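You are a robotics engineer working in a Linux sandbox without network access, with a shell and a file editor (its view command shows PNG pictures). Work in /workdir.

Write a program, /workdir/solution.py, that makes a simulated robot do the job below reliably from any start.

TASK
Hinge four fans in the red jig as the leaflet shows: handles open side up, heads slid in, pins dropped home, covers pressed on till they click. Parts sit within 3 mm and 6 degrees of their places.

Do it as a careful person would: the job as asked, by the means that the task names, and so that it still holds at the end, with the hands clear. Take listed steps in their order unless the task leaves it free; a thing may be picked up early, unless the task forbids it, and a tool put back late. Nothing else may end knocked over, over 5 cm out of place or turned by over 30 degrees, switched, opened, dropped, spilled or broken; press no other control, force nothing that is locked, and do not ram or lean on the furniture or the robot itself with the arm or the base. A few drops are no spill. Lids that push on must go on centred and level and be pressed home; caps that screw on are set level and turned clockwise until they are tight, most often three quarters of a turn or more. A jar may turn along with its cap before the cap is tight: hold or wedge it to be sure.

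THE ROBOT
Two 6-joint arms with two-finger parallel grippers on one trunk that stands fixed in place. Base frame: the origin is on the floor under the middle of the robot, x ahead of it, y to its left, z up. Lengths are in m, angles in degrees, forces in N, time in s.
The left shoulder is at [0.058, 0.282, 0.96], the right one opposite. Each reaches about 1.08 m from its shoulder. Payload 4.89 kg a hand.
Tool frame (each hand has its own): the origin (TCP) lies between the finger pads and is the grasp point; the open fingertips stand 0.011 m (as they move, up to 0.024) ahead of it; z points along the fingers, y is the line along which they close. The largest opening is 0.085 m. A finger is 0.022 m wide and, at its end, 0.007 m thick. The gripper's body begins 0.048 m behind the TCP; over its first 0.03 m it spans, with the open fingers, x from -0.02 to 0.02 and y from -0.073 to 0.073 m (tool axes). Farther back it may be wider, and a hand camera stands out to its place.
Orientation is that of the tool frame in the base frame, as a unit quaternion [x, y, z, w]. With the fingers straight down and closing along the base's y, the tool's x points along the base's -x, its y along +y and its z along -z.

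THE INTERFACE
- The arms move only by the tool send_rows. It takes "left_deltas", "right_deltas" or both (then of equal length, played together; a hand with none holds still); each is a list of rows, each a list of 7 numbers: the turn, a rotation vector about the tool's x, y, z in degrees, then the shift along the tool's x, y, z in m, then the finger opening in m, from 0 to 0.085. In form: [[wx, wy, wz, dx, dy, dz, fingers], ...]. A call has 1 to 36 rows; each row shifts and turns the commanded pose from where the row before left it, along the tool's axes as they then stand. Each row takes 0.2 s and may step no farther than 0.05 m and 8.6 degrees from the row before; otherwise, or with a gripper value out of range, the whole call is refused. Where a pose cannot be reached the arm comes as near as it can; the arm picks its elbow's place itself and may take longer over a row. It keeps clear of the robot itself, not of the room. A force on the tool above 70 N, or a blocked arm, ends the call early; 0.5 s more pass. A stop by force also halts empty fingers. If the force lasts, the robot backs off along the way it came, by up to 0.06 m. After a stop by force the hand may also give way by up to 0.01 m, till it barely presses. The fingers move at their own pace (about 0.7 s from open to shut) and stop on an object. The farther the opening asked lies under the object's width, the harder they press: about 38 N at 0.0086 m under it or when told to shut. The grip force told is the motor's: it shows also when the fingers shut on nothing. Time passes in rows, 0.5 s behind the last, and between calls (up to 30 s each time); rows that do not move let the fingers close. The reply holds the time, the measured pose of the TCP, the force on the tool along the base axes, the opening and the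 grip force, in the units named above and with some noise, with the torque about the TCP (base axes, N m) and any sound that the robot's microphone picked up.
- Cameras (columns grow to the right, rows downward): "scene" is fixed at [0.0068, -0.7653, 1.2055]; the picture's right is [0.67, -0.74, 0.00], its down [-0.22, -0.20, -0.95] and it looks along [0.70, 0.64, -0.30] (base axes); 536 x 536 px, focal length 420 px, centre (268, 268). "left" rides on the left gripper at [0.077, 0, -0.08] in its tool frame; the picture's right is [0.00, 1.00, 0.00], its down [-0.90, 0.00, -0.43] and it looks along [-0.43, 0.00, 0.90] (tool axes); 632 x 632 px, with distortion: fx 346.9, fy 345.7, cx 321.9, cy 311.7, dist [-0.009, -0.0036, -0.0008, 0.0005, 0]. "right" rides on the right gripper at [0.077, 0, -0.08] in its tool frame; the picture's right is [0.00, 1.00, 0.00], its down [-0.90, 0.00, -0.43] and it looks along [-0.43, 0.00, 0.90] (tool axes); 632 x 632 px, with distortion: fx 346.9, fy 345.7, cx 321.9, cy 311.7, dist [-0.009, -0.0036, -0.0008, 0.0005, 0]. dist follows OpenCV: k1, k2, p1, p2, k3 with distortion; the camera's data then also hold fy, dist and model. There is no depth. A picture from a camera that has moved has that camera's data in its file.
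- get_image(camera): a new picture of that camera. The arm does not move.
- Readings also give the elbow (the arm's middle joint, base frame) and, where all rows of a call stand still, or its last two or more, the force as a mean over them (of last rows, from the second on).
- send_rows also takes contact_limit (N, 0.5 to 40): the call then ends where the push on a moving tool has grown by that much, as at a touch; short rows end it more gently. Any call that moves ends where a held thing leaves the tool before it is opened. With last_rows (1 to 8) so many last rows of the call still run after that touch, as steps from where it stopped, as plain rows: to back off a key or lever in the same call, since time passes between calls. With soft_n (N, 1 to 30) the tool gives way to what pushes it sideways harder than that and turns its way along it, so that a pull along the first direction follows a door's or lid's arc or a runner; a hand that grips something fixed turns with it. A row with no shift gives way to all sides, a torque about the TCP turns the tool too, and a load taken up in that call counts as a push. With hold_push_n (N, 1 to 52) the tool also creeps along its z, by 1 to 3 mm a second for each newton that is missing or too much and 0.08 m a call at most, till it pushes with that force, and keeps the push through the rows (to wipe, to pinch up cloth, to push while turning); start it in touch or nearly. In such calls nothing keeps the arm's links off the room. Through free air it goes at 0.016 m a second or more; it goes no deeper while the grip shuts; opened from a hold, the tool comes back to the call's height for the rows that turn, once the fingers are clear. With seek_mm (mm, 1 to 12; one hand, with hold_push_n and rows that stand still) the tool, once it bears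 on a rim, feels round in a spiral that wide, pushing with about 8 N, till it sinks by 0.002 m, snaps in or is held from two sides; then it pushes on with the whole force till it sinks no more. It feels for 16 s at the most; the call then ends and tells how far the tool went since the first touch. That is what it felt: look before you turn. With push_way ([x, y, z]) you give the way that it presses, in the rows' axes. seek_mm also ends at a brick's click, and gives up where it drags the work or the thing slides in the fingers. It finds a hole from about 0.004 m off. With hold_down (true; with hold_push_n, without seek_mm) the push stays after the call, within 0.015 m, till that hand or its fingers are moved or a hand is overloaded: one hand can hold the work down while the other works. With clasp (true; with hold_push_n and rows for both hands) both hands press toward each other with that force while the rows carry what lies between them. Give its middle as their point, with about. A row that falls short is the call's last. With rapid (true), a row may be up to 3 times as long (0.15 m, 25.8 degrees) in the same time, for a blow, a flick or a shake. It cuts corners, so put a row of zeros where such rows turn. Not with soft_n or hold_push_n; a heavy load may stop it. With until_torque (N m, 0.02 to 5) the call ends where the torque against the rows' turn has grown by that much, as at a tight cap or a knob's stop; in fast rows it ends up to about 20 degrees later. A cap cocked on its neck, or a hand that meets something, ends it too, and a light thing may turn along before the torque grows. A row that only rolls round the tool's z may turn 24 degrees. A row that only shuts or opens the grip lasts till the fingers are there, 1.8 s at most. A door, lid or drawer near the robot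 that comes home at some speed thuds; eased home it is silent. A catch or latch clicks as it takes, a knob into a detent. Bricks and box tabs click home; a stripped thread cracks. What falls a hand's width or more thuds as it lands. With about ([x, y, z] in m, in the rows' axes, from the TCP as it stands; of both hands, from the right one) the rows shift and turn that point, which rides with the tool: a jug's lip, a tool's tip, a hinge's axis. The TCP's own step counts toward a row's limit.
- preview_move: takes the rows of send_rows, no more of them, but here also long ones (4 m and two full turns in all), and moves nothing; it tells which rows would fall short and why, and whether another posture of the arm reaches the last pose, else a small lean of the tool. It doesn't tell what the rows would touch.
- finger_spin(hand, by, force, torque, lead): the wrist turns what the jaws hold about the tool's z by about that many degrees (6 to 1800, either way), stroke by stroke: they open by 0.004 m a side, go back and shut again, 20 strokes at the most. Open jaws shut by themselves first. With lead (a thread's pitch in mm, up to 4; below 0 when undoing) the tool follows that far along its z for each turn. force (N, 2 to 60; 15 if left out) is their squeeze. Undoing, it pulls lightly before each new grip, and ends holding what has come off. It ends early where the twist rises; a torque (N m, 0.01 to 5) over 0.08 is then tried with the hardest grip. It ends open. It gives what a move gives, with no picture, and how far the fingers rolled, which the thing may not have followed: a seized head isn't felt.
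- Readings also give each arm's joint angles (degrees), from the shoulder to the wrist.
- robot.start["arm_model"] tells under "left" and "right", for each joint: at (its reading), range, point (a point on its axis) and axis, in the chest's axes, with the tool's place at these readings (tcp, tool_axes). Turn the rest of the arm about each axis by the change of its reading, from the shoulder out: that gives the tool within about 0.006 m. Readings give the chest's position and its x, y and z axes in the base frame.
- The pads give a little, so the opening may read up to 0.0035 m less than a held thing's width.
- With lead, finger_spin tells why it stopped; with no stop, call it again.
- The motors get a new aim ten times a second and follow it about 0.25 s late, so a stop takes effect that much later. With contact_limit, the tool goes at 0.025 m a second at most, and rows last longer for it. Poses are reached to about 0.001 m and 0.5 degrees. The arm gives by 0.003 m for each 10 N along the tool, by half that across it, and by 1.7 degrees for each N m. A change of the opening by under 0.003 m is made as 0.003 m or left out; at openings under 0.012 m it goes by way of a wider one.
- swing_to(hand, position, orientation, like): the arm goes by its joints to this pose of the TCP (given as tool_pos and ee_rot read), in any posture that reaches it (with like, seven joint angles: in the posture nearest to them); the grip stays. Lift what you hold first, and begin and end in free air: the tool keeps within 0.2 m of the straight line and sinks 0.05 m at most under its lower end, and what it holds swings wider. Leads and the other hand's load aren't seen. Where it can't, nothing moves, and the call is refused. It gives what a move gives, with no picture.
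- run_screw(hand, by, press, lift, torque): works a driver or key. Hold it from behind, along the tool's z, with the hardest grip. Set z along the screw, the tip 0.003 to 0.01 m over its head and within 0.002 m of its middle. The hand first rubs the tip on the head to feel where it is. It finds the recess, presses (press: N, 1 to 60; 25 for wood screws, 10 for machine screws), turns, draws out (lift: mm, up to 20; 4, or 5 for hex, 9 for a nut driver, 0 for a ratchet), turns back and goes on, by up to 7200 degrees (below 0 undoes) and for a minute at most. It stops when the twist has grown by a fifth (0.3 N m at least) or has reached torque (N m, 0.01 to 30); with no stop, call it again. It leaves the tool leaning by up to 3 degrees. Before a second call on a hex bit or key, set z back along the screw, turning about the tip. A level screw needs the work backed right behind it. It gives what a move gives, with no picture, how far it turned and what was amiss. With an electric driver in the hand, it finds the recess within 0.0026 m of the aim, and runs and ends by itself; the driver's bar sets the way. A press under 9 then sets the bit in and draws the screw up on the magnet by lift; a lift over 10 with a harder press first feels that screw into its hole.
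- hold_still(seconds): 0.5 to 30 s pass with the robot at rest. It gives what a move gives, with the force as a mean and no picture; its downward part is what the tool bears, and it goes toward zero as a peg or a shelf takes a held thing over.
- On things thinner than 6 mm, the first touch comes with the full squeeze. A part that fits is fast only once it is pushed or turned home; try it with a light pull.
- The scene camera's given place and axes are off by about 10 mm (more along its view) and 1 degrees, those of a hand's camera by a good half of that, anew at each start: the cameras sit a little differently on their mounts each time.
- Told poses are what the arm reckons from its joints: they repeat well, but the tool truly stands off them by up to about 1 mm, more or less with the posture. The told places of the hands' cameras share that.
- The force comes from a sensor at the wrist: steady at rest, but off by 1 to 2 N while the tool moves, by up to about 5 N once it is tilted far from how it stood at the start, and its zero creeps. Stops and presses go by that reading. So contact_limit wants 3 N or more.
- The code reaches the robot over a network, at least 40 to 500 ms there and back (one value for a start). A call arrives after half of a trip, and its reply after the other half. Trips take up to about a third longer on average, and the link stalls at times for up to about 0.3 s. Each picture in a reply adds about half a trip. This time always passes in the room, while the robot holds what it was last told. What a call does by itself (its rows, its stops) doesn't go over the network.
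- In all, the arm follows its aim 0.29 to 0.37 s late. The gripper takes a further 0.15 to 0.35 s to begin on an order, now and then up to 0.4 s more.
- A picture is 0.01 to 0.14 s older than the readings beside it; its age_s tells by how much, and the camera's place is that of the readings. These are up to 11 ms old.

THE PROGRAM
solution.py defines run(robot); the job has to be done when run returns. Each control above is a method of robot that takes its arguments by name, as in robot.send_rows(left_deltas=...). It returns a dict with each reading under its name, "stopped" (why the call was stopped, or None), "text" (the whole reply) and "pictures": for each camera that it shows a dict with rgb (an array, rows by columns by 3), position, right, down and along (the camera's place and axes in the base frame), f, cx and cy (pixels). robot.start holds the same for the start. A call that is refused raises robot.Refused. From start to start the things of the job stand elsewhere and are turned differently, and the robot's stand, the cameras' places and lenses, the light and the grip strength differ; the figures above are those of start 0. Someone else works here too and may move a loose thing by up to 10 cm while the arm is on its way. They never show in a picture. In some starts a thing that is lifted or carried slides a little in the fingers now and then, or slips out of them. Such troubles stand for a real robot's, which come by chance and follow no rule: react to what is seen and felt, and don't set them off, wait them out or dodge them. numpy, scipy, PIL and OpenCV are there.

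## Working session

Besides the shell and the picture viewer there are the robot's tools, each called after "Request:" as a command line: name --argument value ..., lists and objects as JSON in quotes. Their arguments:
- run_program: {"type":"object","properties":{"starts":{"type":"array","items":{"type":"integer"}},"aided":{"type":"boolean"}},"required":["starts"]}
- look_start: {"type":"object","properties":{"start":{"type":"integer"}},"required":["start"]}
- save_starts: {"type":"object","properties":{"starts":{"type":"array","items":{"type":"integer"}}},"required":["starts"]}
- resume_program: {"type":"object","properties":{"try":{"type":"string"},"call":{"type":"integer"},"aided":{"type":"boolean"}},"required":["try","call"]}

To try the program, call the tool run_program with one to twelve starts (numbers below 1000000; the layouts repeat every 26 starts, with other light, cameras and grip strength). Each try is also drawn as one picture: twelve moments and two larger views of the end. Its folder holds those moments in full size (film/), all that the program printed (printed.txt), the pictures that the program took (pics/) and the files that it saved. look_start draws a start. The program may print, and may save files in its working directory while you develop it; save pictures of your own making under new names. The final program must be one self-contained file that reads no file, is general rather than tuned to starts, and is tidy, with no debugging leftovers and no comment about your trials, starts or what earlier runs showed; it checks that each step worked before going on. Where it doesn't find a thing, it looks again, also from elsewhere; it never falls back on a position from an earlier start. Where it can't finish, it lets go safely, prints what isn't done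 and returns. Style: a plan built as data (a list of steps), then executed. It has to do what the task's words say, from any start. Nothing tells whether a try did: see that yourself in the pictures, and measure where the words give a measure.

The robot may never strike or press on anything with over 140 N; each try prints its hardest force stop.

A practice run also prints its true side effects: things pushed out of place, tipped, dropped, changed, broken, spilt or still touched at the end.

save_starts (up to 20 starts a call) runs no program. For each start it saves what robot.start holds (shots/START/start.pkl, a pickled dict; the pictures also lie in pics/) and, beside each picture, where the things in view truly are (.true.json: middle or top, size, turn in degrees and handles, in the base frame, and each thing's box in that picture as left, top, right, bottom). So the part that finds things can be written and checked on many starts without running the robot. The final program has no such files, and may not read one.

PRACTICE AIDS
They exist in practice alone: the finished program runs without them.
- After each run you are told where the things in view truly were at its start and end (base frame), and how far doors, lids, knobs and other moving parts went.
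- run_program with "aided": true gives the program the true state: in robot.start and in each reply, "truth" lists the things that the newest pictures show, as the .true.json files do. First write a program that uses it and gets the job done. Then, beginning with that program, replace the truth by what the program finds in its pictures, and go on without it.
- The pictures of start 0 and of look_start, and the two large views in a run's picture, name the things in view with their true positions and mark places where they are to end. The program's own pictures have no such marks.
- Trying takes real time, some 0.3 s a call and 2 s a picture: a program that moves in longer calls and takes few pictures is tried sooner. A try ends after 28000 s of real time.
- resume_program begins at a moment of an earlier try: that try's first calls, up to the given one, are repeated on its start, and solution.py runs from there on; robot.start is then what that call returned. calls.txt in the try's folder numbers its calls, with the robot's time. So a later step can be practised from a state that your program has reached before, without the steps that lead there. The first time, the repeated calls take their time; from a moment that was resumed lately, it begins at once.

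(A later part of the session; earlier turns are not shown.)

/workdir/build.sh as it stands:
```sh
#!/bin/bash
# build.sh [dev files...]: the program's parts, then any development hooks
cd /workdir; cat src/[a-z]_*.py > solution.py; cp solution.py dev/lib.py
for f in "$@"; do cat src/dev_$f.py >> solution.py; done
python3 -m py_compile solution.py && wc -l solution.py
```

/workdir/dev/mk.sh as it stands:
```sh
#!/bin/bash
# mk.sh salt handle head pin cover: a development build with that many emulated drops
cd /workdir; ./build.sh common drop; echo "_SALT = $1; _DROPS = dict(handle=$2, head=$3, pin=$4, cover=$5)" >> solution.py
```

Request:
run_program --starts '[54,55,56,57,58,59,60,61,62,63,64,65]'

```text
start 54: the program ran to its end; ended at 948 s after 385 calls; force stops 0; side effects: none; picture: runs/037_start54/film.png
truly, at the start (base frame, m): open fan handle middle [0.834, 0.192, 0.779], turned 82.0 degrees; loose fan head middle [0.797, -0.489, 0.792], turned 4.0 degrees; hinge pin middle [0.71, -0.187, 0.78], turned -91.0 degrees; open fan handle middle [0.907, 0.085, 0.779], turned 22.0 degrees; loose fan head middle [0.922, -0.48, 0.792], turned 4.0 degrees; hinge pin middle [0.709, -0.227, 0.78], turned -91.0 degrees; open fan handle middle [0.817, 0.009, 0.779], turned -179.0 degrees; loose fan head middle [0.804, -0.579, 0.792], turned 4.0 degrees; hinge pin middle [0.708, -0.267, 0.78], turned -91.0 degrees; open fan handle middle [1.037, 0.175, 0.779], turned -83.0 degrees; loose fan head middle [0.929, -0.569, 0.792], turned 4.0 degrees; hinge pin middle [0.707, -0.307, 0.78], turned -91.0 degrees; grey handle cover middle [0.746, 0.056, 0.774], turned 5.0 degrees; grey handle cover middle [0.741, 0.106, 0.774], turned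 5.0 degrees; grey handle cover middle [0.737, 0.157, 0.774], turned 5.0 degrees; grey handle cover middle [0.732, 0.208, 0.774], turned 4.0 degrees
truly, at the end (base frame, m): open fan handle middle [0.809, -0.175, 0.794], turned 0.0 degrees; loose fan head middle [0.886, -0.179, 0.794], turned 0.0 degrees; open fan handle middle [0.809, -0.266, 0.794], turned 0.0 degrees; loose fan head middle [0.886, -0.09, 0.794], turned -1.0 degrees; open fan handle middle [0.809, -0.355, 0.794], turned 0.0 degrees; loose fan head middle [0.886, -0.359, 0.794], turned 0.0 degrees; open fan handle middle [0.809, -0.085, 0.794], turned 0.0 degrees; loose fan head middle [0.886, -0.27, 0.794], turned 0.0 degrees; grey handle cover middle [0.809, -0.355, 0.814], turned 0.0 degrees; grey handle cover middle [0.809, -0.266, 0.814], turned 0.0 degrees; grey handle cover middle [0.809, -0.175, 0.814], turned 1.0 degrees; grey handle cover middle [0.809, -0.085, 0.814], turned 1.0 degrees; spray bottle trigger middle [0.82, 0.436, 0.985], turned to -0.0 degrees (shut 0.0, open 20.0); spray bottle middle [0.82, 0.4, 0.895], turned -90.0 degrees
truly, parts that move: kitchen scale tare button slides from 0 (shut) to 2 (open) mm: -0 at the start, -0 to -0 on the way, -0 at the end; spray bottle trigger turns from 0 (shut) to 20 (open) degrees: -0 at the start, -0 to -0 on the way, -0 at the end

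start 55: the program ran to its end; ended at 757 s after 365 calls; force stops 0; side effects: none; picture: runs/037_start55/film.png
truly, at the start (base frame, m): open fan handle middle [0.882, 0.026, 0.779], turned 106.0 degrees; loose fan head middle [0.758, -0.553, 0.792], turned 3.0 degrees; hinge pin middle [0.676, -0.283, 0.78], turned -85.0 degrees; open fan handle middle [1.021, 0.049, 0.779], turned 15.0 degrees; loose fan head middle [0.882, -0.548, 0.792], turned 3.0 degrees; hinge pin middle [0.679, -0.323, 0.78], turned -85.0 degrees; open fan handle middle [0.935, 0.196, 0.779], turned -148.0 degrees; loose fan head middle [0.762, -0.643, 0.792], turned 3.0 degrees; hinge pin middle [0.682, -0.363, 0.78], turned -85.0 degrees; open fan handle middle [0.915, 0.116, 0.779], turned 6.0 degrees; loose fan head middle [0.886, -0.638, 0.792], turned 3.0 degrees; hinge pin middle [0.685, -0.403, 0.78], turned -85.0 degrees; grey handle cover middle [0.747, -0.05, 0.774], turned 7.0 degrees; grey handle cover middle [0.741, 0.001, 0.774], turned 7.0 degrees; grey handle cover middle [0.735, 0.051, 0.774], turned 7.0 degrees; grey handle cover middle [0.729, 0.102, 0.774], turned 6.0 degrees
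truly, at the end (base frame, m): open fan handle middle [0.809, -0.225, 0.794], turned 0.0 degrees; loose fan head middle [0.886, -0.23, 0.794], turned 0.0 degrees; open fan handle middle [0.808, -0.315, 0.794], turned 0.0 degrees; loose fan head middle [0.886, -0.14, 0.794], turned 0.0 degrees; open fan handle middle [0.809, -0.135, 0.794], turned 0.0 degrees; loose fan head middle [0.886, -0.41, 0.794], turned 0.0 degrees; open fan handle middle [0.809, -0.405, 0.794], turned 0.0 degrees; loose fan head middle [0.886, -0.32, 0.794], turned -1.0 degrees; grey handle cover middle [0.809, -0.405, 0.814], turned 0.0 degrees; grey handle cover middle [0.808, -0.315, 0.814], turned 1.0 degrees; grey handle cover middle [0.809, -0.225, 0.814], turned 1.0 degrees; grey handle cover middle [0.809, -0.135, 0.814], turned 0.0 degrees; pin block middle [0.68, -0.343, 0.769], turned -85.0 degrees; spray bottle middle [0.82, 0.35, 0.895], turned -90.0 degrees
truly, parts that move: kitchen scale tare button slides from 0 (shut) to 2 (open) mm: -0 at the start, -0 to -0 on the way, -0 at the end; spray bottle trigger turns from 0 (shut) to 20 (open) degrees: -0 at the start, -0 to -0 on the way, -0 at the end

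start 56: the program ran to its end; ended at 1155 s after 468 calls; force stops 0; side effects: none; picture: runs/037_start56/film.png
truly, at the start (base frame, m): open fan handle middle [0.894, 0.12, 0.779], turned 4.0 degrees; loose fan head middle [0.776, -0.363, 0.792], turned -10.0 degrees; hinge pin middle [0.693, -0.157, 0.78], turned -98.0 degrees; open fan handle middle [0.889, 0.163, 0.779], turned -1.0 degrees; loose fan head middle [0.899, -0.385, 0.792], turned -10.0 degrees; hinge pin middle [0.688, -0.197, 0.78], turned -98.0 degrees; open fan handle middle [0.907, 0.204, 0.779], turned 4.0 degrees; loose fan head middle [0.76, -0.451, 0.792], turned -10.0 degrees; hinge pin middle [0.683, -0.236, 0.78], turned -98.0 degrees; open fan handle middle [0.953, 0.317, 0.779], turned 124.0 degrees; loose fan head middle [0.883, -0.473, 0.792], turned -10.0 degrees; hinge pin middle [0.677, -0.276, 0.78], turned -98.0 degrees; grey handle cover middle [0.74, 0.126, 0.774], turned 11.0 degrees; grey handle cover middle [0.73, 0.176, 0.774], turned 11.0 degrees; grey handle cover middle [0.721, 0.226, 0.774], turned 11.0 degrees; grey handle cover middle [0.711, 0.276, 0.774], turned 10.0 degrees
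truly, at the end (base frame, m): open fan handle middle [0.809, -0.255, 0.794], turned 0.0 degrees; loose fan head middle [0.886, 0.01, 0.794], turned 0.0 degrees; open fan handle middle [0.808, -0.076, 0.794], turned 0.0 degrees; loose fan head middle [0.886, -0.08, 0.794], turned 0.0 degrees; open fan handle middle [0.809, -0.165, 0.794], turned 0.0 degrees; loose fan head middle [0.886, -0.26, 0.794], turned 0.0 degrees; open fan handle middle [0.809, 0.014, 0.794], turned 0.0 degrees; loose fan head middle [0.886, -0.169, 0.794], turned 0.0 degrees; grey handle cover middle [0.809, -0.255, 0.814], turned 0.0 degrees; grey handle cover middle [0.809, -0.165, 0.814], turned 1.0 degrees; grey handle cover middle [0.808, -0.076, 0.814], turned 0.0 degrees; grey handle cover middle [0.809, 0.014, 0.814], turned 0.0 degrees; spray bottle middle [0.82, 0.5, 0.895], turned -90.0 degrees
truly, parts that move: kitchen scale tare button slides from 0 (shut) to 2 (open) mm: -0 at the start, -0 to -0 on the way, -0 at the end; carton flap turns from 0 (shut) to 150 (open) degrees: 100 at the start, 100 to 100 on the way, 100 at the end; fan head turns from 0 (shut) to 80 (open) degrees: -0 at the start, -0 to -0 on the way, -0 at the end; spray bottle trigger turns from 0 (shut) to 20 (open) degrees: -0 at the start, -0 to -0 on the way, -0 at the end

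start 57: the program ran to its end; ended at 840 s after 350 calls; force stops 0; side effects: none; picture: runs/037_start57/film.png
truly, at the start (base frame, m): open fan handle middle [0.889, 0.073, 0.779], turned 7.0 degrees; loose fan head middle [0.726, -0.44, 0.792], turned 6.0 degrees; hinge pin middle [0.665, -0.122, 0.78], turned -87.0 degrees; open fan handle middle [0.879, 0.249, 0.779], turned -33.0 degrees; loose fan head middle [0.85, -0.427, 0.792], turned 6.0 degrees; hinge pin middle [0.667, -0.162, 0.78], turned -87.0 degrees; open fan handle middle [0.889, 0.134, 0.779], turned -3.0 degrees; loose fan head middle [0.735, -0.53, 0.792], turned 6.0 degrees; hinge pin middle [0.669, -0.202, 0.78], turned -87.0 degrees; open fan handle middle [1.032, 0.227, 0.779], turned 112.0 degrees; loose fan head middle [0.86, -0.516, 0.792], turned 6.0 degrees; hinge pin middle [0.671, -0.242, 0.78], turned -87.0 degrees; grey handle cover middle [0.754, 0.103, 0.774], turned 2.0 degrees; grey handle cover middle [0.752, 0.154, 0.774], turned 3.0 degrees; grey handle cover middle [0.75, 0.205, 0.774], turned 3.0 degrees; grey handle cover middle [0.748, 0.256, 0.774], turned 1.0 degrees
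truly, at the end (base frame, m): open fan handle middle [0.809, -0.305, 0.794], turned 0.0 degrees; loose fan head middle [0.886, -0.13, 0.794], turned 0.0 degrees; open fan handle middle [0.809, -0.125, 0.794], turned 0.0 degrees; loose fan head middle [0.886, -0.039, 0.794], turned 0.0 degrees; open fan handle middle [0.809, -0.215, 0.794], turned 0.0 degrees; loose fan head middle [0.886, -0.31, 0.794], turned 0.0 degrees; open fan handle middle [0.809, -0.035, 0.794], turned 0.0 degrees; loose fan head middle [0.886, -0.22, 0.794], turned 0.0 degrees; grey handle cover middle [0.809, -0.305, 0.814], turned 1.0 degrees; grey handle cover middle [0.809, -0.215, 0.814], turned 0.0 degrees; grey handle cover middle [0.809, -0.125, 0.814], turned 0.0 degrees; grey handle cover middle [0.809, -0.035, 0.814], turned 0.0 degrees; spray bottle middle [0.82, 0.45, 0.895], turned -90.0 degrees
truly, parts that move: kitchen scale tare button slides from 0 (shut) to 2 (open) mm: -0 at the start, -0 to -0 on the way, -0 at the end; spray bottle trigger turns from 0 (shut) to 20 (open) degrees: -0 at the start, -0 to -0 on the way, -0 at the end

start 58: the program ran to its end; ended at 723 s after 347 calls; force stops 0; side effects: none; picture: runs/037_start58/film.png
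truly, at the start (base frame, m): open fan handle middle [0.842, -0.011, 0.779], turned -144.0 degrees; loose fan head middle [0.792, -0.524, 0.792], turned 1.0 degrees; hinge pin middle [0.652, -0.195, 0.78], turned -94.0 degrees; open fan handle middle [0.869, 0.078, 0.779], turned 16.0 degrees; loose fan head middle [0.917, -0.522, 0.792], turned 1.0 degrees; hinge pin middle [0.649, -0.235, 0.78], turned -94.0 degrees; open fan handle middle [0.673, 0.191, 0.779], turned -154.0 degrees; loose fan head middle [0.793, -0.614, 0.792], turned 1.0 degrees; hinge pin middle [0.646, -0.275, 0.78], turned -94.0 degrees; open fan handle middle [0.863, 0.208, 0.779], turned 70.0 degrees; loose fan head middle [0.918, -0.612, 0.792], turned 1.0 degrees; hinge pin middle [0.643, -0.315, 0.78], turned -94.0 degrees; grey handle cover middle [0.691, -0.043, 0.774], turned 9.0 degrees; grey handle cover middle [0.683, 0.007, 0.774], turned 9.0 degrees; grey handle cover middle [0.675, 0.058, 0.774], turned 9.0 degrees; grey handle cover middle [0.667, 0.108, 0.774], turned 8.0 degrees
truly, at the end (base frame, m): open fan handle middle [0.759, -0.405, 0.794], turned 0.0 degrees; loose fan head middle [0.836, -0.14, 0.794], turned 0.0 degrees; hinge pin middle [0.805, -0.136, 0.797], turned -107.0 degrees; open fan handle middle [0.759, -0.315, 0.794], turned 0.0 degrees; loose fan head middle [0.836, -0.23, 0.794], turned 0.0 degrees; open fan handle middle [0.759, -0.225, 0.794], turned 0.0 degrees; loose fan head middle [0.836, -0.319, 0.794], turned 0.0 degrees; open fan handle middle [0.759, -0.136, 0.794], turned 0.0 degrees; loose fan head middle [0.836, -0.41, 0.794], turned 1.0 degrees; grey handle cover middle [0.759, -0.405, 0.814], turned 0.0 degrees; grey handle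 cover middle [0.759, -0.315, 0.814], turned 1.0 degrees; grey handle cover middle [0.759, -0.225, 0.814], turned 0.0 degrees; grey handle cover middle [0.759, -0.136, 0.814], turned 0.0 degrees; spray bottle trigger middle [0.77, 0.386, 0.985], turned to -0.0 degrees (shut 0.0, open 20.0); spray bottle middle [0.77, 0.35, 0.895], turned -90.0 degrees; pin block middle [0.648, -0.255, 0.769], turned -94.0 degrees
truly, parts that move: kitchen scale tare button slides from 0 (shut) to 2 (open) mm: -0 at the start, -0 to -0 on the way, -0 at the end; spray bottle trigger turns from 0 (shut) to 20 (open) degrees: -0 at the start, -0 to -0 on the way, -0 at the end

start 59: the program ran to its end; ended at 846 s after 360 calls; force stops 0; side effects: none; picture: runs/037_start59/film.png
truly, at the start (base frame, m): open fan handle middle [0.831, 0.053, 0.779], turned -17.0 degrees; loose fan head middle [0.756, -0.426, 0.792], turned -6.0 degrees; hinge pin middle [0.656, -0.144, 0.78], turned -96.0 degrees; open fan handle middle [0.903, 0.117, 0.779], turned -1.0 degrees; loose fan head middle [0.88, -0.44, 0.792], turned -6.0 degrees; hinge pin middle [0.651, -0.184, 0.78], turned -96.0 degrees; open fan handle middle [0.897, 0.184, 0.779], turned 4.0 degrees; loose fan head middle [0.746, -0.516, 0.792], turned -6.0 degrees; hinge pin middle [0.647, -0.223, 0.78], turned -96.0 degrees; open fan handle middle [0.81, 0.286, 0.779], turned -94.0 degrees; loose fan head middle [0.87, -0.529, 0.792], turned -6.0 degrees; hinge pin middle [0.642, -0.263, 0.78], turned -96.0 degrees; grey handle cover middle [0.686, 0.11, 0.774], turned -2.0 degrees; grey handle cover middle [0.687, 0.161, 0.774], turned -2.0 degrees; grey handle cover middle [0.689,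 0.212, 0.774], turned -2.0 degrees; grey handle cover middle [0.691, 0.263, 0.774], turned -3.0 degrees
truly, at the end (base frame, m): open fan handle middle [0.759, -0.305, 0.794], turned 0.0 degrees; loose fan head middle [0.836, -0.04, 0.794], turned 0.0 degrees; open fan handle middle [0.759, -0.215, 0.794], turned 0.0 degrees; loose fan head middle [0.836, -0.13, 0.794], turned 0.0 degrees; open fan handle middle [0.759, -0.125, 0.794], turned 0.0 degrees; loose fan head middle [0.836, -0.22, 0.794], turned 0.0 degrees; open fan handle middle [0.759, -0.035, 0.794], turned 0.0 degrees; loose fan head middle [0.836, -0.31, 0.794], turned 0.0 degrees; grey handle cover middle [0.759, -0.305, 0.814], turned 0.0 degrees; grey handle cover middle [0.759, -0.215, 0.814], turned 0.0 degrees; grey handle cover middle [0.759, -0.125, 0.814], turned 0.0 degrees; grey handle cover middle [0.759, -0.035, 0.814], turned 0.0 degrees; spray bottle middle [0.77, 0.45, 0.895], turned -90.0 degrees
truly, parts that move: kitchen scale tare button slides from 0 (shut) to 2 (open) mm: -0 at the start, -0 to -0 on the way, -0 at the end; spray bottle trigger turns from 0 (shut) to 20 (open) degrees: -0 at the start, -0 to -0 on the way, -0 at the end

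start 60: the program ran to its end; ended at 782 s after 359 calls; force stops 0; side effects: none; picture: runs/037_start60/film.png
truly, at the start (base frame, m): open fan handle middle [0.976, 0.23, 0.779], turned 57.0 degrees; loose fan head middle [0.712, -0.399, 0.792], turned 1.0 degrees; hinge pin middle [0.652, -0.095, 0.78], turned -98.0 degrees; open fan handle middle [0.811, 0.121, 0.779], turned -16.0 degrees; loose fan head middle [0.837, -0.397, 0.792], turned 1.0 degrees; hinge pin middle [0.646, -0.134, 0.78], turned -98.0 degrees; open fan handle middle [0.841, 0.201, 0.779], turned 11.0 degrees; loose fan head middle [0.713, -0.489, 0.792], turned 1.0 degrees; hinge pin middle [0.641, -0.174, 0.78], turned -98.0 degrees; open fan handle middle [0.862, 0.277, 0.779], turned -25.0 degrees; loose fan head middle [0.838, -0.487, 0.792], turned 1.0 degrees; hinge pin middle [0.635, -0.214, 0.78], turned -98.0 degrees; grey handle cover middle [0.671, 0.11, 0.774], turned 2.0 degrees; grey handle cover middle [0.669, 0.161, 0.774], turned 3.0 degrees; grey handle cover middle [0.667, 0.212, 0.774], turned 3.0 degrees; grey handle cover middle [0.664, 0.263, 0.774], turned 1.0 degrees
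truly, at the end (base frame, m): open fan handle middle [0.76, 0.015, 0.794], turned 0.0 degrees; loose fan head middle [0.836, -0.08, 0.794], turned 0.0 degrees; open fan handle middle [0.759, -0.256, 0.794], turned 0.0 degrees; loose fan head middle [0.836, 0.01, 0.794], turned 0.0 degrees; open fan handle middle [0.759, -0.165, 0.794], turned 0.0 degrees; loose fan head middle [0.836, -0.26, 0.794], turned 1.0 degrees; open fan handle middle [0.759, -0.075, 0.794], turned 0.0 degrees; loose fan head middle [0.836, -0.17, 0.794], turned 0.0 degrees; grey handle cover middle [0.759, -0.256, 0.814], turned 0.0 degrees; grey handle cover middle [0.759, -0.165, 0.814], turned 0.0 degrees; grey handle cover middle [0.759, -0.075, 0.814], turned 0.0 degrees; grey handle cover middle [0.76, 0.015, 0.814], turned 0.0 degrees; spray bottle middle [0.77, 0.5, 0.895], turned -90.0 degrees
truly, parts that move: kitchen scale tare button slides from 0 (shut) to 2 (open) mm: -0 at the start, -0 to -0 on the way, -0 at the end; spray bottle trigger turns from 0 (shut) to 20 (open) degrees: -0 at the start, -0 to -0 on the way, -0 at the end; carton flap turns from 0 (shut) to 150 (open) degrees: 100 at the start, 100 to 100 on the way, 100 at the end

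start 61: the program ran to its end; ended at 850 s after 401 calls; force stops 0; side effects: none; picture: runs/037_start61/film.png
truly, at the start (base frame, m): open fan handle middle [0.888, -0.051, 0.779], turned 4.0 degrees; loose fan head middle [0.749, -0.517, 0.792], turned -3.0 degrees; hinge pin middle [0.69, -0.226, 0.78], turned -90.0 degrees; open fan handle middle [0.86, 0.011, 0.779], turned 5.0 degrees; loose fan head middle [0.874, -0.524, 0.792], turned -3.0 degrees; hinge pin middle [0.691, -0.266, 0.78], turned -90.0 degrees; open fan handle middle [0.893, 0.078, 0.779], turned -170.0 degrees; loose fan head middle [0.744, -0.607, 0.792], turned -3.0 degrees; hinge pin middle [0.691, -0.306, 0.78], turned -90.0 degrees; open fan handle middle [0.947, 0.19, 0.779], turned -58.0 degrees; loose fan head middle [0.869, -0.614, 0.792], turned -3.0 degrees; hinge pin middle [0.691, -0.346, 0.78], turned -90.0 degrees; grey handle cover middle [0.711, -0.024, 0.774], turned -4.0 degrees; grey handle cover middle [0.715, 0.027, 0.774], turned -4.0 degrees; grey handle cover middle [0.718, 0.078, 0.774], turned -4.0 degrees; grey handle cover middle [0.722, 0.129, 0.774], turned -5.0 degrees
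truly, at the end (base frame, m): open fan handle middle [0.809, -0.405, 0.794], turned 0.0 degrees; loose fan head middle [0.886, -0.23, 0.794], turned 0.0 degrees; open fan handle middle [0.809, -0.315, 0.794], turned 0.0 degrees; loose fan head middle [0.886, -0.14, 0.794], turned -1.0 degrees; hinge pin middle [0.855, -0.225, 0.797], turned -84.0 degrees; open fan handle middle [0.809, -0.225, 0.794], turned 0.0 degrees; loose fan head middle [0.886, -0.409, 0.794], turned 0.0 degrees; hinge pin middle [0.855, -0.315, 0.797], turned -79.0 degrees; open fan handle middle [0.809, -0.135, 0.794], turned 0.0 degrees; loose fan head middle [0.886, -0.319, 0.794], turned 0.0 degrees; grey handle cover middle [0.809, -0.405, 0.814], turned 0.0 degrees; grey handle cover middle [0.809, -0.315, 0.814], turned 0.0 degrees; grey handle cover middle [0.809, -0.225, 0.814], turned 0.0 degrees; grey handle cover middle [0.809, -0.135, 0.814], turned 0.0 degrees; pin block middle [0.691, -0.286, 0.769], turned -90.0 degrees; spray bottle middle [0.82, 0.35, 0.895], turned -90.0 degrees
truly, parts that move: kitchen scale tare button slides from 0 (shut) to 2 (open) mm: -0 at the start, -0 to -0 on the way, -0 at the end; spray bottle trigger turns from 0 (shut) to 20 (open) degrees: -0 at the start, -0 to -0 on the way, -0 at the end

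start 62: the program ran to its end; ended at 781 s after 372 calls; force stops 0; side effects: none; picture: runs/037_start62/film.png
truly, at the start (base frame, m): open fan handle middle [0.873, 0.058, 0.779], turned -10.0 degrees; loose fan head middle [0.811, -0.439, 0.792], turned 7.0 degrees; hinge pin middle [0.683, -0.139, 0.78], turned -82.0 degrees; open fan handle middle [0.919, 0.107, 0.779], turned 2.0 degrees; loose fan head middle [0.935, -0.424, 0.792], turned 7.0 degrees; hinge pin middle [0.688, -0.178, 0.78], turned -82.0 degrees; open fan handle middle [1.0, 0.179, 0.779], turned 35.0 degrees; loose fan head middle [0.822, -0.529, 0.792], turned 7.0 degrees; hinge pin middle [0.693, -0.218, 0.78], turned -82.0 degrees; open fan handle middle [0.877, 0.271, 0.779], turned 152.0 degrees; loose fan head middle [0.946, -0.514, 0.792], turned 7.0 degrees; hinge pin middle [0.699, -0.258, 0.78], turned -82.0 degrees; grey handle cover middle [0.73, 0.059, 0.774], turned 1.0 degrees; grey handle cover middle [0.729, 0.11, 0.774], turned 2.0 degrees; grey handle cover middle [0.728, 0.161, 0.774], turned 2.0 degrees; grey handle cover middle [0.727, 0.212, 0.774], turned 0.0 degrees
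truly, at the end (base frame, m): open fan handle middle [0.809, -0.305, 0.794], turned 0.0 degrees; loose fan head middle [0.886, -0.13, 0.794], turned 0.0 degrees; open fan handle middle [0.809, -0.215, 0.794], turned 0.0 degrees; loose fan head middle [0.886, -0.04, 0.794], turned 0.0 degrees; open fan handle middle [0.809, -0.125, 0.794], turned 0.0 degrees; loose fan head middle [0.886, -0.309, 0.794], turned 0.0 degrees; open fan handle middle [0.808, -0.035, 0.794], turned 0.0 degrees; loose fan head middle [0.886, -0.22, 0.794], turned 0.0 degrees; grey handle cover middle [0.809, -0.305, 0.814], turned 0.0 degrees; grey handle cover middle [0.809, -0.215, 0.814], turned 0.0 degrees; grey handle cover middle [0.809, -0.125, 0.814], turned 0.0 degrees; grey handle cover middle [0.808, -0.035, 0.814], turned 0.0 degrees; spray bottle trigger middle [0.82, 0.486, 0.985], turned to -0.0 degrees (shut 0.0, open 20.0); spray bottle middle [0.82, 0.45, 0.895], turned -90.0 degrees
truly, parts that move: kitchen scale tare button slides from 0 (shut) to 2 (open) mm: -0 at the start, -0 to -0 on the way, -0 at the end; spray bottle trigger turns from 0 (shut) to 20 (open) degrees: -0 at the start, -0 to -0 on the way, -0 at the end

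start 63: the program ran to its end; ended at 871 s after 369 calls; force stops 0; side effects: none; picture: runs/037_start63/film.png
truly, at the start (base frame, m): open fan handle middle [0.906, 0.105, 0.779], turned 1.0 degrees; loose fan head middle [0.737, -0.364, 0.792], turned -12.0 degrees; hinge pin middle [0.705, -0.068, 0.78], turned -91.0 degrees; open fan handle middle [0.967, 0.192, 0.779], turned 19.0 degrees; loose fan head middle [0.859, -0.39, 0.792], turned -12.0 degrees; hinge pin middle [0.704, -0.108, 0.78], turned -91.0 degrees; open fan handle middle [1.025, 0.329, 0.779], turned -141.0 degrees; loose fan head middle [0.718, -0.452, 0.792], turned -12.0 degrees; hinge pin middle [0.704, -0.148, 0.78], turned -91.0 degrees; open fan handle middle [0.859, 0.315, 0.779], turned 126.0 degrees; loose fan head middle [0.84, -0.478, 0.792], turned -12.0 degrees; hinge pin middle [0.703, -0.188, 0.78], turned -91.0 degrees; grey handle cover middle [0.736, 0.102, 0.774], turned 2.0 degrees; grey handle cover middle [0.734, 0.153, 0.774], turned 3.0 degrees; grey handle cover middle [0.732, 0.204, 0.774], turned 3.0 degrees; grey handle cover middle [0.73, 0.255, 0.774], turned 1.0 degrees
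truly, at the end (base frame, m): open fan handle middle [0.809, -0.255, 0.794], turned 0.0 degrees; loose fan head middle [0.886, -0.079, 0.794], turned 0.0 degrees; open fan handle middle [0.809, -0.165, 0.794], turned 0.0 degrees; loose fan head middle [0.885, 0.01, 0.794], turned 0.0 degrees; open fan handle middle [0.809, 0.015, 0.794], turned 0.0 degrees; loose fan head middle [0.886, -0.259, 0.794], turned 0.0 degrees; open fan handle middle [0.809, -0.075, 0.794], turned 0.0 degrees; loose fan head middle [0.886, -0.169, 0.794], turned 0.0 degrees; grey handle cover middle [0.809, -0.255, 0.814], turned 0.0 degrees; grey handle cover middle [0.809, -0.165, 0.814], turned 1.0 degrees; grey handle cover middle [0.809, -0.075, 0.814], turned 0.0 degrees; grey handle cover middle [0.809, 0.015, 0.814], turned 0.0 degrees; spray bottle trigger middle [0.82, 0.536, 0.985], turned to -0.0 degrees (shut 0.0, open 20.0); spray bottle middle [0.82, 0.5, 0.895], turned -90.0 degrees
truly, parts that move: kitchen scale tare button slides from 0 (shut) to 2 (open) mm: -0 at the start, -0 to -0 on the way, -0 at the end; spray bottle trigger turns from 0 (shut) to 20 (open) degrees: -0 at the start, -0 to -0 on the way, -0 at the end; fan head turns from 0 (shut) to 80 (open) degrees: -0 at the start, -0 to -0 on the way, -0 at the end; carton flap turns from 0 (shut) to 150 (open) degrees: 100 at the start, 100 to 100 on the way, 100 at the end

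start 64: the program ran to its end; ended at 898 s after 352 calls; force stops 0; side effects: none; picture: runs/037_start64/film.png
truly, at the start (base frame, m): open fan handle middle [0.858, 0.276, 0.779], turned -4.0 degrees; loose fan head middle [0.614, -0.421, 0.792], turned 0.0 degrees; hinge pin middle [0.59, -0.14, 0.78], turned -101.0 degrees; open fan handle middle [0.788, 0.093, 0.779], turned 2.0 degrees; loose fan head middle [0.739, -0.421, 0.792], turned 0.0 degrees; hinge pin middle [0.582, -0.179, 0.78], turned -101.0 degrees; open fan handle middle [0.652, 0.302, 0.779], turned -127.0 degrees; loose fan head middle [0.614, -0.511, 0.792], turned 0.0 degrees; hinge pin middle [0.575, -0.218, 0.78], turned -101.0 degrees; open fan handle middle [0.909, 0.194, 0.779], turned -39.0 degrees; loose fan head middle [0.739, -0.511, 0.792], turned 0.0 degrees; hinge pin middle [0.568, -0.258, 0.78], turned -101.0 degrees; grey handle cover middle [0.635, 0.059, 0.774], turned 0.0 degrees; grey handle cover middle [0.635, 0.11, 0.774], turned 0.0 degrees; grey handle cover middle [0.635, 0.161, 0.774], turned 0.0 degrees; grey handle cover middle [0.635, 0.212, 0.774], turned -1.0 degrees
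truly, at the end (base frame, m): open fan handle middle [0.709, -0.036, 0.794], turned 0.0 degrees; loose fan head middle [0.786, -0.129, 0.794], turned 0.0 degrees; open fan handle middle [0.709, -0.305, 0.794], turned 0.0 degrees; loose fan head middle [0.786, -0.039, 0.794], turned 0.0 degrees; open fan handle middle [0.709, -0.215, 0.794], turned 0.0 degrees; loose fan head middle [0.786, -0.309, 0.794], turned 0.0 degrees; open fan handle middle [0.709, -0.125, 0.794], turned 0.0 degrees; loose fan head middle [0.786, -0.22, 0.794], turned -1.0 degrees; grey handle cover middle [0.709, -0.305, 0.814], turned 0.0 degrees; grey handle cover middle [0.709, -0.215, 0.814], turned 1.0 degrees; grey handle cover middle [0.709, -0.125, 0.814], turned 0.0 degrees; grey handle cover middle [0.709, -0.036, 0.814], turned 0.0 degrees; spray bottle middle [0.72, 0.45, 0.895], turned -90.0 degrees; head rest middle [0.678, -0.466, 0.772], turned -90.0 degrees; pin block middle [0.579, -0.199, 0.769], turned -101.0 degrees
truly, parts that move: kitchen scale tare button slides from 0 (shut) to 2 (open) mm: -0 at the start, -0 to -0 on the way, -0 at the end; spray bottle trigger turns from 0 (shut) to 20 (open) degrees: -0 at the start, -0 to -0 on the way, -0 at the end; fan head turns from 0 (shut) to 80 (open) degrees: -0 at the start, -0 to -0 on the way, -0 at the end

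start 65: the program ran to its end; ended at 941 s after 386 calls; force stops 0; side effects: none; picture: runs/037_start65/film.png
truly, at the start (base frame, m): open fan handle middle [0.906, 0.106, 0.779], turned -3.0 degrees; loose fan head middle [0.822, -0.401, 0.792], turned 7.0 degrees; hinge pin middle [0.683, -0.069, 0.78], turned -88.0 degrees; open fan handle middle [1.021, 0.233, 0.779], turned -66.0 degrees; loose fan head middle [0.946, -0.385, 0.792], turned 7.0 degrees; hinge pin middle [0.685, -0.109, 0.78], turned -88.0 degrees; open fan handle middle [0.883, 0.221, 0.779], turned -22.0 degrees; loose fan head middle [0.833, -0.49, 0.792], turned 7.0 degrees; hinge pin middle [0.686, -0.149, 0.78], turned -88.0 degrees; open fan handle middle [0.872, 0.35, 0.779], turned 167.0 degrees; loose fan head middle [0.957, -0.474, 0.792], turned 7.0 degrees; hinge pin middle [0.688, -0.189, 0.78], turned -88.0 degrees; grey handle cover middle [0.749, 0.102, 0.774], turned 5.0 degrees; grey handle cover middle [0.745, 0.153, 0.774], turned 6.0 degrees; grey handle cover middle [0.74, 0.204, 0.774], turned 6.0 degrees; grey handle cover middle [0.735, 0.254, 0.774], turned 4.0 degrees
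truly, at the end (base frame, m): open fan handle middle [0.809, -0.255, 0.794], turned 0.0 degrees; loose fan head middle [0.886, -0.169, 0.794], turned 0.0 degrees; open fan handle middle [0.809, -0.075, 0.794], turned 0.0 degrees; loose fan head middle [0.886, -0.079, 0.794], turned 0.0 degrees; open fan handle middle [0.809, -0.165, 0.794], turned 0.0 degrees; loose fan head middle [0.886, -0.26, 0.794], turned 0.0 degrees; open fan handle middle [0.809, 0.015, 0.794], turned 0.0 degrees; loose fan head middle [0.886, 0.01, 0.794], turned 0.0 degrees; grey handle cover middle [0.809, -0.255, 0.814], turned 0.0 degrees; grey handle cover middle [0.809, -0.165, 0.814], turned 0.0 degrees; grey handle cover middle [0.809, -0.075, 0.814], turned 0.0 degrees; grey handle cover middle [0.809, 0.015, 0.814], turned 1.0 degrees; spray bottle trigger middle [0.82, 0.536, 0.985], turned to -0.0 degrees (shut 0.0, open 20.0); spray bottle middle [0.82, 0.5, 0.895], turned -90.0 degrees
truly, parts that move: kitchen scale tare button slides from 0 (shut) to 2 (open) mm: -0 at the start, -0 to -0 on the way, -0 at the end; spray bottle trigger turns from 0 (shut) to 20 (open) degrees: -0 at the start, -0 to -0 on the way, -0 at the end
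```

```bash
cd /workdir; cp -r src src_037; cat > dev/tr.sh <<'E'
#!/bin/bash
# tr.sh run-prefix: the troubles of each run
for r in /workdir/runs/$1*; do echo "== ${r##*/} $(tail -1 $r/out.txt)"; grep -E "TROUBLE|Error|force on the tool rose|blocked|DRAG|HAND_O" $r/out.txt | sed 's/  */ /g; s/^\[\([0-9]*\) [0-9]*\]/\1/; s/the [a-z]* arm was held up.*held thing left.*/SLIP/; s/TROUBLE //' | cut -c1-90 | uniq | head -${N:-8}; done
E
chmod +x dev/tr.sh; dev/tr.sh 037
```

```text
== 037_start54 [385 948] RESULT 32 of 32
114 SLIP
137 HAND_OVER
== 037_start55 [365 757] RESULT 32 of 32
== 037_start56 [468 1154] RESULT 32 of 32
60 SLIP
95 the handle is not where it was
187 SLIP
207 HAND_OVER
249 SLIP
== 037_start57 [350 840] RESULT 32 of 32
== 037_start58 [347 723] RESULT 32 of 32
== 037_start59 [360 846] RESULT 32 of 32
== 037_start60 [359 782] RESULT 32 of 32
54 the handle is not where it was
== 037_start61 [401 850] RESULT 32 of 32
62 SLIP
168 SLIP
== 037_start62 [372 781] RESULT 32 of 32
332 the cover does not lie in its seat
== 037_start63 [369 871] RESULT 32 of 32
== 037_start64 [352 897] RESULT 32 of 32
== 037_start65 [386 941] RESULT 32 of 32
```

```bash
cd /workdir; dev/mk.sh 21 0.35 0.45 0.35 0.35
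```

```text
2261 solution.py
```

Request:
run_program --starts '[66,67,68,69,70,71]'

```text
start 66: the program ran to its end; ended at 1078 s after 451 calls; force stops 0; side effects: none; picture: runs/038_start66/film.png
truly, at the start (base frame, m): open fan handle middle [0.754, 0.353, 0.779], turned -29.0 degrees; loose fan head middle [0.804, -0.374, 0.792], turned -5.0 degrees; hinge pin middle [0.685, -0.068, 0.78], turned -91.0 degrees; open fan handle middle [0.898, 0.117, 0.779], turned -1.0 degrees; loose fan head middle [0.929, -0.385, 0.792], turned -5.0 degrees; hinge pin middle [0.684, -0.108, 0.78], turned -91.0 degrees; open fan handle middle [0.963, 0.192, 0.779], turned 179.0 degrees; loose fan head middle [0.797, -0.464, 0.792], turned -5.0 degrees; hinge pin middle [0.684, -0.148, 0.78], turned -91.0 degrees; open fan handle middle [1.052, 0.299, 0.779], turned -122.0 degrees; loose fan head middle [0.921, -0.475, 0.792], turned -5.0 degrees; hinge pin middle [0.683, -0.188, 0.78], turned -91.0 degrees; grey handle cover middle [0.755, 0.12, 0.774], turned 1.0 degrees; grey handle cover middle [0.754, 0.171, 0.774], turned 2.0 degrees; grey handle cover middle [0.753, 0.222, 0.774], turned 1.0 degrees; grey handle cover middle [0.752, 0.273, 0.774], turned 0.0 degrees
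truly, at the end (base frame, m): open fan handle middle [0.809, -0.165, 0.794], turned 0.0 degrees; loose fan head middle [0.886, 0.01, 0.794], turned -1.0 degrees; open fan handle middle [0.809, -0.255, 0.794], turned 0.0 degrees; loose fan head middle [0.886, -0.08, 0.794], turned 0.0 degrees; open fan handle middle [0.809, -0.075, 0.794], turned 0.0 degrees; loose fan head middle [0.886, -0.169, 0.794], turned -1.0 degrees; open fan handle middle [0.809, 0.015, 0.794], turned 0.0 degrees; loose fan head middle [0.886, -0.26, 0.794], turned -1.0 degrees; grey handle cover middle [0.809, -0.255, 0.814], turned 1.0 degrees; grey handle cover middle [0.809, -0.165, 0.814], turned 0.0 degrees; grey handle cover middle [0.809, -0.075, 0.814], turned 1.0 degrees; grey handle cover middle [0.809, 0.015, 0.814], turned 1.0 degrees; spray bottle trigger middle [0.82, 0.536, 0.985], turned to -0.0 degrees (shut 0.0, open 20.0); spray bottle middle [0.82, 0.5, 0.895], turned -90.0 degrees
truly, parts that move: kitchen scale tare button slides from 0 (shut) to 2 (open) mm: -0 at the start, -0 to -0 on the way, -0 at the end; spray bottle trigger turns from 0 (shut) to 20 (open) degrees: -0 at the start, -0 to -0 on the way, -0 at the end

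start 67: the program ran to its end; ended at 1441 s after 584 calls; force stops 0; side effects: none; picture: runs/038_start67/film.png
truly, at the start (base frame, m): open fan handle middle [0.789, 0.201, 0.779], turned 94.0 degrees; loose fan head middle [0.772, -0.549, 0.792], turned -3.0 degrees; hinge pin middle [0.657, -0.281, 0.78], turned -93.0 degrees; open fan handle middle [0.817, 0.002, 0.779], turned 171.0 degrees; loose fan head middle [0.897, -0.555, 0.792], turned -3.0 degrees; hinge pin middle [0.655, -0.321, 0.78], turned -93.0 degrees; open fan handle middle [0.935, 0.092, 0.779], turned -77.0 degrees; loose fan head middle [0.768, -0.639, 0.792], turned -3.0 degrees; hinge pin middle [0.653, -0.361, 0.78], turned -93.0 degrees; open fan handle middle [0.828, 0.084, 0.779], turned -4.0 degrees; loose fan head middle [0.893, -0.645, 0.792], turned -3.0 degrees; hinge pin middle [0.652, -0.401, 0.78], turned -93.0 degrees; grey handle cover middle [0.674, -0.036, 0.774], turned -10.0 degrees; grey handle cover middle [0.682, 0.014, 0.774], turned -9.0 degrees; grey handle cover middle [0.69, 0.064, 0.774], turned -9.0 degrees; grey handle cover middle [0.699, 0.114, 0.774], turned -10.0 degrees
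truly, at the end (base frame, m): open fan handle middle [0.759, -0.225, 0.794], turned 0.0 degrees; loose fan head middle [0.836, -0.14, 0.794], turned 0.0 degrees; loose fan head middle [0.836, -0.23, 0.794], turned 0.0 degrees; open fan handle middle [0.759, -0.135, 0.794], turned 0.0 degrees; loose fan head middle [0.836, -0.32, 0.794], turned -1.0 degrees; open fan handle middle [0.759, -0.315, 0.794], turned 0.0 degrees; loose fan head middle [0.836, -0.41, 0.794], turned 1.0 degrees; grey handle cover middle [0.759, -0.315, 0.814], turned 0.0 degrees; grey handle cover middle [0.759, -0.225, 0.814], turned 1.0 degrees; grey handle cover middle [0.759, -0.135, 0.814], turned 0.0 degrees; spray bottle middle [0.77, 0.35, 0.895], turned -90.0 degrees; pin block middle [0.654, -0.341, 0.769], turned -93.0 degrees
truly, parts that move: kitchen scale tare button slides from 0 (shut) to 2 (open) mm: -0 at the start, -0 to -0 on the way, -0 at the end; spray bottle trigger turns from 0 (shut) to 20 (open) degrees: -0 at the start, -0 to -0 on the way, -0 at the end; carton flap turns from 0 (shut) to 150 (open) degrees: 100 at the start, 100 to 100 on the way, 100 at the end

start 68: the program ran to its end; ended at 1098 s after 469 calls; force stops 0; side effects: none; picture: runs/038_start68/film.png
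truly, at the start (base frame, m): open fan handle middle [0.797, 0.015, 0.779], turned -2.0 degrees; loose fan head middle [0.628, -0.488, 0.792], turned 5.0 degrees; hinge pin middle [0.573, -0.187, 0.78], turned -87.0 degrees; open fan handle middle [0.783, 0.087, 0.779], turned 7.0 degrees; loose fan head middle [0.753, -0.478, 0.792], turned 5.0 degrees; hinge pin middle [0.575, -0.227, 0.78], turned -87.0 degrees; open fan handle middle [0.642, 0.253, 0.779], turned 152.0 degrees; loose fan head middle [0.635, -0.578, 0.792], turned 5.0 degrees; hinge pin middle [0.577, -0.267, 0.78], turned -87.0 degrees; open fan handle middle [0.936, 0.137, 0.779], turned -58.0 degrees; loose fan head middle [0.76, -0.568, 0.792], turned 5.0 degrees; hinge pin middle [0.58, -0.307, 0.78], turned -87.0 degrees; grey handle cover middle [0.629, 0.02, 0.774], turned 6.0 degrees; grey handle cover middle [0.624, 0.071, 0.774], turned 6.0 degrees; grey handle cover middle [0.619, 0.122, 0.774], turned 6.0 degrees; grey handle cover middle [0.614, 0.173, 0.774], turned 5.0 degrees
truly, at the end (base frame, m): open fan handle middle [0.709, -0.355, 0.794], turned 1.0 degrees; loose fan head middle [0.786, -0.18, 0.794], turned 0.0 degrees; hinge pin middle [0.755, -0.085, 0.797], turned -31.0 degrees; open fan handle middle [0.71, -0.265, 0.794], turned 0.0 degrees; loose fan head middle [0.786, -0.089, 0.794], turned 0.0 degrees; open fan handle middle [0.709, -0.175, 0.794], turned 0.0 degrees; loose fan head middle [0.786, -0.359, 0.794], turned -1.0 degrees; open fan handle middle [0.709, -0.085, 0.794], turned -1.0 degrees; loose fan head middle [0.786, -0.269, 0.794], turned 0.0 degrees; grey handle cover middle [0.709, -0.355, 0.814], turned 1.0 degrees; grey handle cover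 middle [0.71, -0.265, 0.814], turned 0.0 degrees; grey handle cover middle [0.709, -0.175, 0.814], turned 0.0 degrees; grey handle cover middle [0.709, -0.085, 0.814], turned 0.0 degrees; spray bottle trigger middle [0.72, 0.437, 0.985], turned to -0.0 degrees (shut 0.0, open 20.0); spray bottle middle [0.72, 0.4, 0.895], turned -90.0 degrees; pin block middle [0.576, -0.247, 0.769], turned -87.0 degrees
truly, parts that move: spray bottle trigger turns from 0 (shut) to 20 (open) degrees: -0 at the start, -0 to -0 on the way, -0 at the end; kitchen scale tare button slides from 0 (shut) to 2 (open) mm: -0 at the start, -0 to -0 on the way, -0 at the end; fan head turns from 0 (shut) to 80 (open) degrees: -0 at the start, -0 to -0 on the way, -0 at the end; carton flap turns from 0 (shut) to 150 (open) degrees: 100 at the start, 100 to 100 on the way, 100 at the end; carton flap turns from 0 (shut) to 150 (open) degrees: 100 at the start, 100 to 100 on the way, 100 at the end; carton flap turns from 0 (shut) to 150 (open) degrees: 100 at the start, 100 to 100 on the way, 100 at the end

start 69: the program ran to its end; ended at 3097 s after 1132 calls; force stops 0; side effects: none; picture: runs/038_start69/film.png
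truly, at the start (base frame, m): open fan handle middle [0.85, 0.105, 0.779], turned 169.0 degrees; loose fan head middle [0.765, -0.387, 0.792], turned 9.0 degrees; hinge pin middle [0.638, -0.012, 0.78], turned -81.0 degrees; open fan handle middle [0.764, 0.34, 0.779], turned -166.0 degrees; loose fan head middle [0.889, -0.368, 0.792], turned 9.0 degrees; hinge pin middle [0.644, -0.051, 0.78], turned -81.0 degrees; open fan handle middle [0.887, 0.19, 0.779], turned -27.0 degrees; loose fan head middle [0.779, -0.476, 0.792], turned 9.0 degrees; hinge pin middle [0.65, -0.091, 0.78], turned -81.0 degrees; open fan handle middle [0.967, 0.349, 0.779], turned -17.0 degrees; loose fan head middle [0.903, -0.456, 0.792], turned 9.0 degrees; hinge pin middle [0.656, -0.13, 0.78], turned -81.0 degrees; grey handle cover middle [0.692, 0.111, 0.774], turned -4.0 degrees; grey handle cover middle [0.696, 0.161, 0.774], turned -4.0 degrees; grey handle cover middle [0.699, 0.212, 0.774], turned -4.0 degrees; grey handle cover middle [0.703, 0.263, 0.774], turned -5.0 degrees
truly, at the end (base frame, m): open fan handle middle [0.758, -0.255, 0.794], turned 0.0 degrees; loose fan head middle [0.838, -0.079, 0.795], turned 0.0 degrees; open fan handle middle [0.759, -0.075, 0.794], turned 0.0 degrees; loose fan head middle [0.836, 0.01, 0.794], turned 0.0 degrees; open fan handle middle [0.765, -0.122, 0.782], turned -2.0 degrees; loose fan head middle [0.835, -0.26, 0.794], turned 0.0 degrees; open fan handle middle [0.759, 0.014, 0.794], turned 0.0 degrees; loose fan head middle [0.827, -0.135, 0.807], turned -29.0 degrees; hinge pin middle [0.715, -0.142, 0.769], turned -84.0 degrees; grey handle cover middle [0.766, -0.103, 0.789], turned -2.0 degrees; grey handle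 cover middle [0.759, -0.075, 0.814], turned 0.0 degrees; grey handle cover middle [0.759, 0.015, 0.814], turned 0.0 degrees; grey handle cover middle [0.703, 0.264, 0.774], turned -5.0 degrees; spray bottle trigger middle [0.77, 0.536, 0.985], turned to -0.0 degrees (shut 0.0, open 20.0); spray bottle middle [0.77, 0.5, 0.895], turned -90.0 degrees
truly, parts that move: kitchen scale tare button slides from 0 (shut) to 2 (open) mm: -0 at the start, -0 to -0 on the way, -0 at the end; spray bottle trigger turns from 0 (shut) to 20 (open) degrees: -0 at the start, -0 to -0 on the way, -0 at the end; carton flap turns from 0 (shut) to 150 (open) degrees: 100 at the start, 100 to 100 on the way, 100 at the end; fan head turns from 0 (shut) to 80 (open) degrees: -0 at the start, -0 to -0 on the way, -0 at the end
Not done: mount Pin -135.0 - no loose pin is within reach
Not done: press_home Pin -135.0 - no pin lies in the lane
Not done: mount Cover -135.0 - the lane is not ready for it
Not done: press_home Cover -135.0 - the lane is not ready for it
Not done: mount Cover -45.0 - the right arm was held up: the held thing left the tool
Not done: press_home Cover -45.0 - no cover lies in the lane

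start 70: the program ran to its end; ended at 1707 s after 645 calls; force stops 0; side effects: none; picture: runs/038_start70/film.png
truly, at the start (base frame, m): open fan handle middle [0.77, 0.043, 0.779], turned -180.0 degrees; loose fan head middle [0.617, -0.498, 0.792], turned -3.0 degrees; hinge pin middle [0.574, -0.182, 0.78], turned -80.0 degrees; open fan handle middle [0.73, 0.151, 0.779], turned 59.0 degrees; loose fan head middle [0.742, -0.504, 0.792], turned -3.0 degrees; hinge pin middle [0.581, -0.221, 0.78], turned -80.0 degrees; open fan handle middle [0.909, 0.252, 0.779], turned 152.0 degrees; loose fan head middle [0.613, -0.588, 0.792], turned -3.0 degrees; hinge pin middle [0.587, -0.261, 0.78], turned -80.0 degrees; open fan handle middle [0.898, 0.171, 0.779], turned -3.0 degrees; loose fan head middle [0.738, -0.594, 0.792], turned -3.0 degrees; hinge pin middle [0.594, -0.3, 0.78], turned -80.0 degrees; grey handle cover middle [0.616, 0.011, 0.774], turned -2.0 degrees; grey handle cover middle [0.617, 0.062, 0.774], turned -1.0 degrees; grey handle cover middle [0.618, 0.113, 0.774], turned -1.0 degrees; grey handle cover middle [0.62, 0.164, 0.774], turned -3.0 degrees
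truly, at the end (base frame, m): open fan handle middle [0.709, -0.355, 0.794], turned 0.0 degrees; loose fan head middle [0.787, -0.27, 0.794], turned 0.0 degrees; open fan handle middle [0.709, -0.265, 0.794], turned 0.0 degrees; loose fan head middle [0.786, -0.18, 0.794], turned 0.0 degrees; hinge pin middle [0.581, -0.221, 0.78], turned -80.0 degrees; open fan handle middle [0.926, 0.285, 0.77], turned 156.0 degrees; loose fan head middle [0.613, -0.588, 0.792], turned -3.0 degrees; open fan handle middle [0.709, -0.175, 0.794], turned 0.0 degrees; loose fan head middle [0.786, -0.36, 0.794], turned 0.0 degrees; grey handle cover middle [0.709, -0.355, 0.814], turned 0.0 degrees; grey handle cover middle [0.709, -0.265, 0.814], turned 0.0 degrees; grey handle cover middle [0.709, -0.175, 0.814], turned 1.0 degrees; grey handle cover middle [0.62, 0.164, 0.774], turned -3.0 degrees; spray bottle middle [0.72, 0.4, 0.895], turned -90.0 degrees; pin block middle [0.584, -0.241, 0.769], turned -80.0 degrees; head rest middle [0.679, -0.546, 0.772], turned -93.0 degrees
truly, parts that move: spray bottle trigger turns from 0 (shut) to 20 (open) degrees: -0 at the start, -0 to -0 on the way, -0 at the end; kitchen scale tare button slides from 0 (shut) to 2 (open) mm: -0 at the start, -0 to -0 on the way, -0 at the end; fan head turns from 0 (shut) to 80 (open) degrees: -0 at the start, -0 to -0 on the way, -0 at the end; carton flap turns from 0 (shut) to 150 (open) degrees: 100 at the start, 100 to 100 on the way, 100 at the end
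Not done: mount Handle 135.0 - no loose handle is within reach
Not done: mount Head 135.0 - the lane is not ready for it
Not done: mount Pin 135.0 - the lane is not ready for it
Not done: press_home Pin 135.0 - the lane is not ready for it
Not done: mount Cover 135.0 - the lane is not ready for it
Not done: press_home Cover 135.0 - the lane is not ready for it

start 71: the program ran to its end; ended at 1344 s after 486 calls; force stops 0; side effects: none; picture: runs/038_start71/film.png
truly, at the start (base frame, m): open fan handle middle [0.851, 0.139, 0.779], turned 0.0 degrees; loose fan head middle [0.801, -0.378, 0.792], turned 6.0 degrees; hinge pin middle [0.685, -0.042, 0.78], turned -99.0 degrees; open fan handle middle [0.993, 0.161, 0.779], turned -8.0 degrees; loose fan head middle [0.925, -0.366, 0.792], turned 6.0 degrees; hinge pin middle [0.679, -0.081, 0.78], turned -99.0 degrees; open fan handle middle [0.878, 0.224, 0.779], turned -7.0 degrees; loose fan head middle [0.81, -0.468, 0.792], turned 6.0 degrees; hinge pin middle [0.674, -0.121, 0.78], turned -99.0 degrees; open fan handle middle [0.991, 0.313, 0.779], turned -175.0 degrees; loose fan head middle [0.934, -0.455, 0.792], turned 6.0 degrees; hinge pin middle [0.668, -0.16, 0.78], turned -99.0 degrees; grey handle cover middle [0.711, 0.129, 0.774], turned -1.0 degrees; grey handle cover middle [0.712, 0.18, 0.774], turned -1.0 degrees; grey handle cover middle [0.714, 0.231, 0.774], turned -1.0 degrees; grey handle cover middle [0.715, 0.282, 0.774], turned -2.0 degrees
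truly, at the end (base frame, m): open fan handle middle [0.808, -0.255, 0.794], turned 0.0 degrees; loose fan head middle [0.886, -0.079, 0.794], turned 0.0 degrees; open fan handle middle [0.809, -0.075, 0.794], turned 0.0 degrees; loose fan head middle [0.886, 0.011, 0.794], turned 0.0 degrees; hinge pin middle [0.855, -0.103, 0.769], turned -92.0 degrees; open fan handle middle [0.809, -0.165, 0.794], turned 0.0 degrees; loose fan head middle [0.885, -0.259, 0.794], turned 0.0 degrees; open fan handle middle [0.809, 0.015, 0.794], turned 0.0 degrees; loose fan head middle [0.886, -0.169, 0.794], turned -1.0 degrees; grey handle cover middle [0.809, -0.165, 0.814], turned 0.0 degrees; grey handle cover middle [0.809, -0.075, 0.814], turned 0.0 degrees; grey handle cover middle [0.809, 0.015, 0.814], turned 1.0 degrees; spray bottle middle [0.82, 0.5, 0.895], turned -90.0 degrees
truly, parts that move: kitchen scale tare button slides from 0 (shut) to 2 (open) mm: -0 at the start, -0 to -0 on the way, -0 at the end; spray bottle trigger turns from 0 (shut) to 20 (open) degrees: -0 at the start, -0 to -0 on the way, -0 at the end; carton flap turns from 0 (shut) to 150 (open) degrees: 100 at the start, 100 to 100 on the way, 100 at the end
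Not done: mount Pin -135.0 - no loose pin is within reach
Not done: press_home Pin -135.0 - no pin lies in the lane
Not done: mount Cover -135.0 - the lane is not ready for it
Not done: press_home Cover -135.0 - the lane is not ready for it
```

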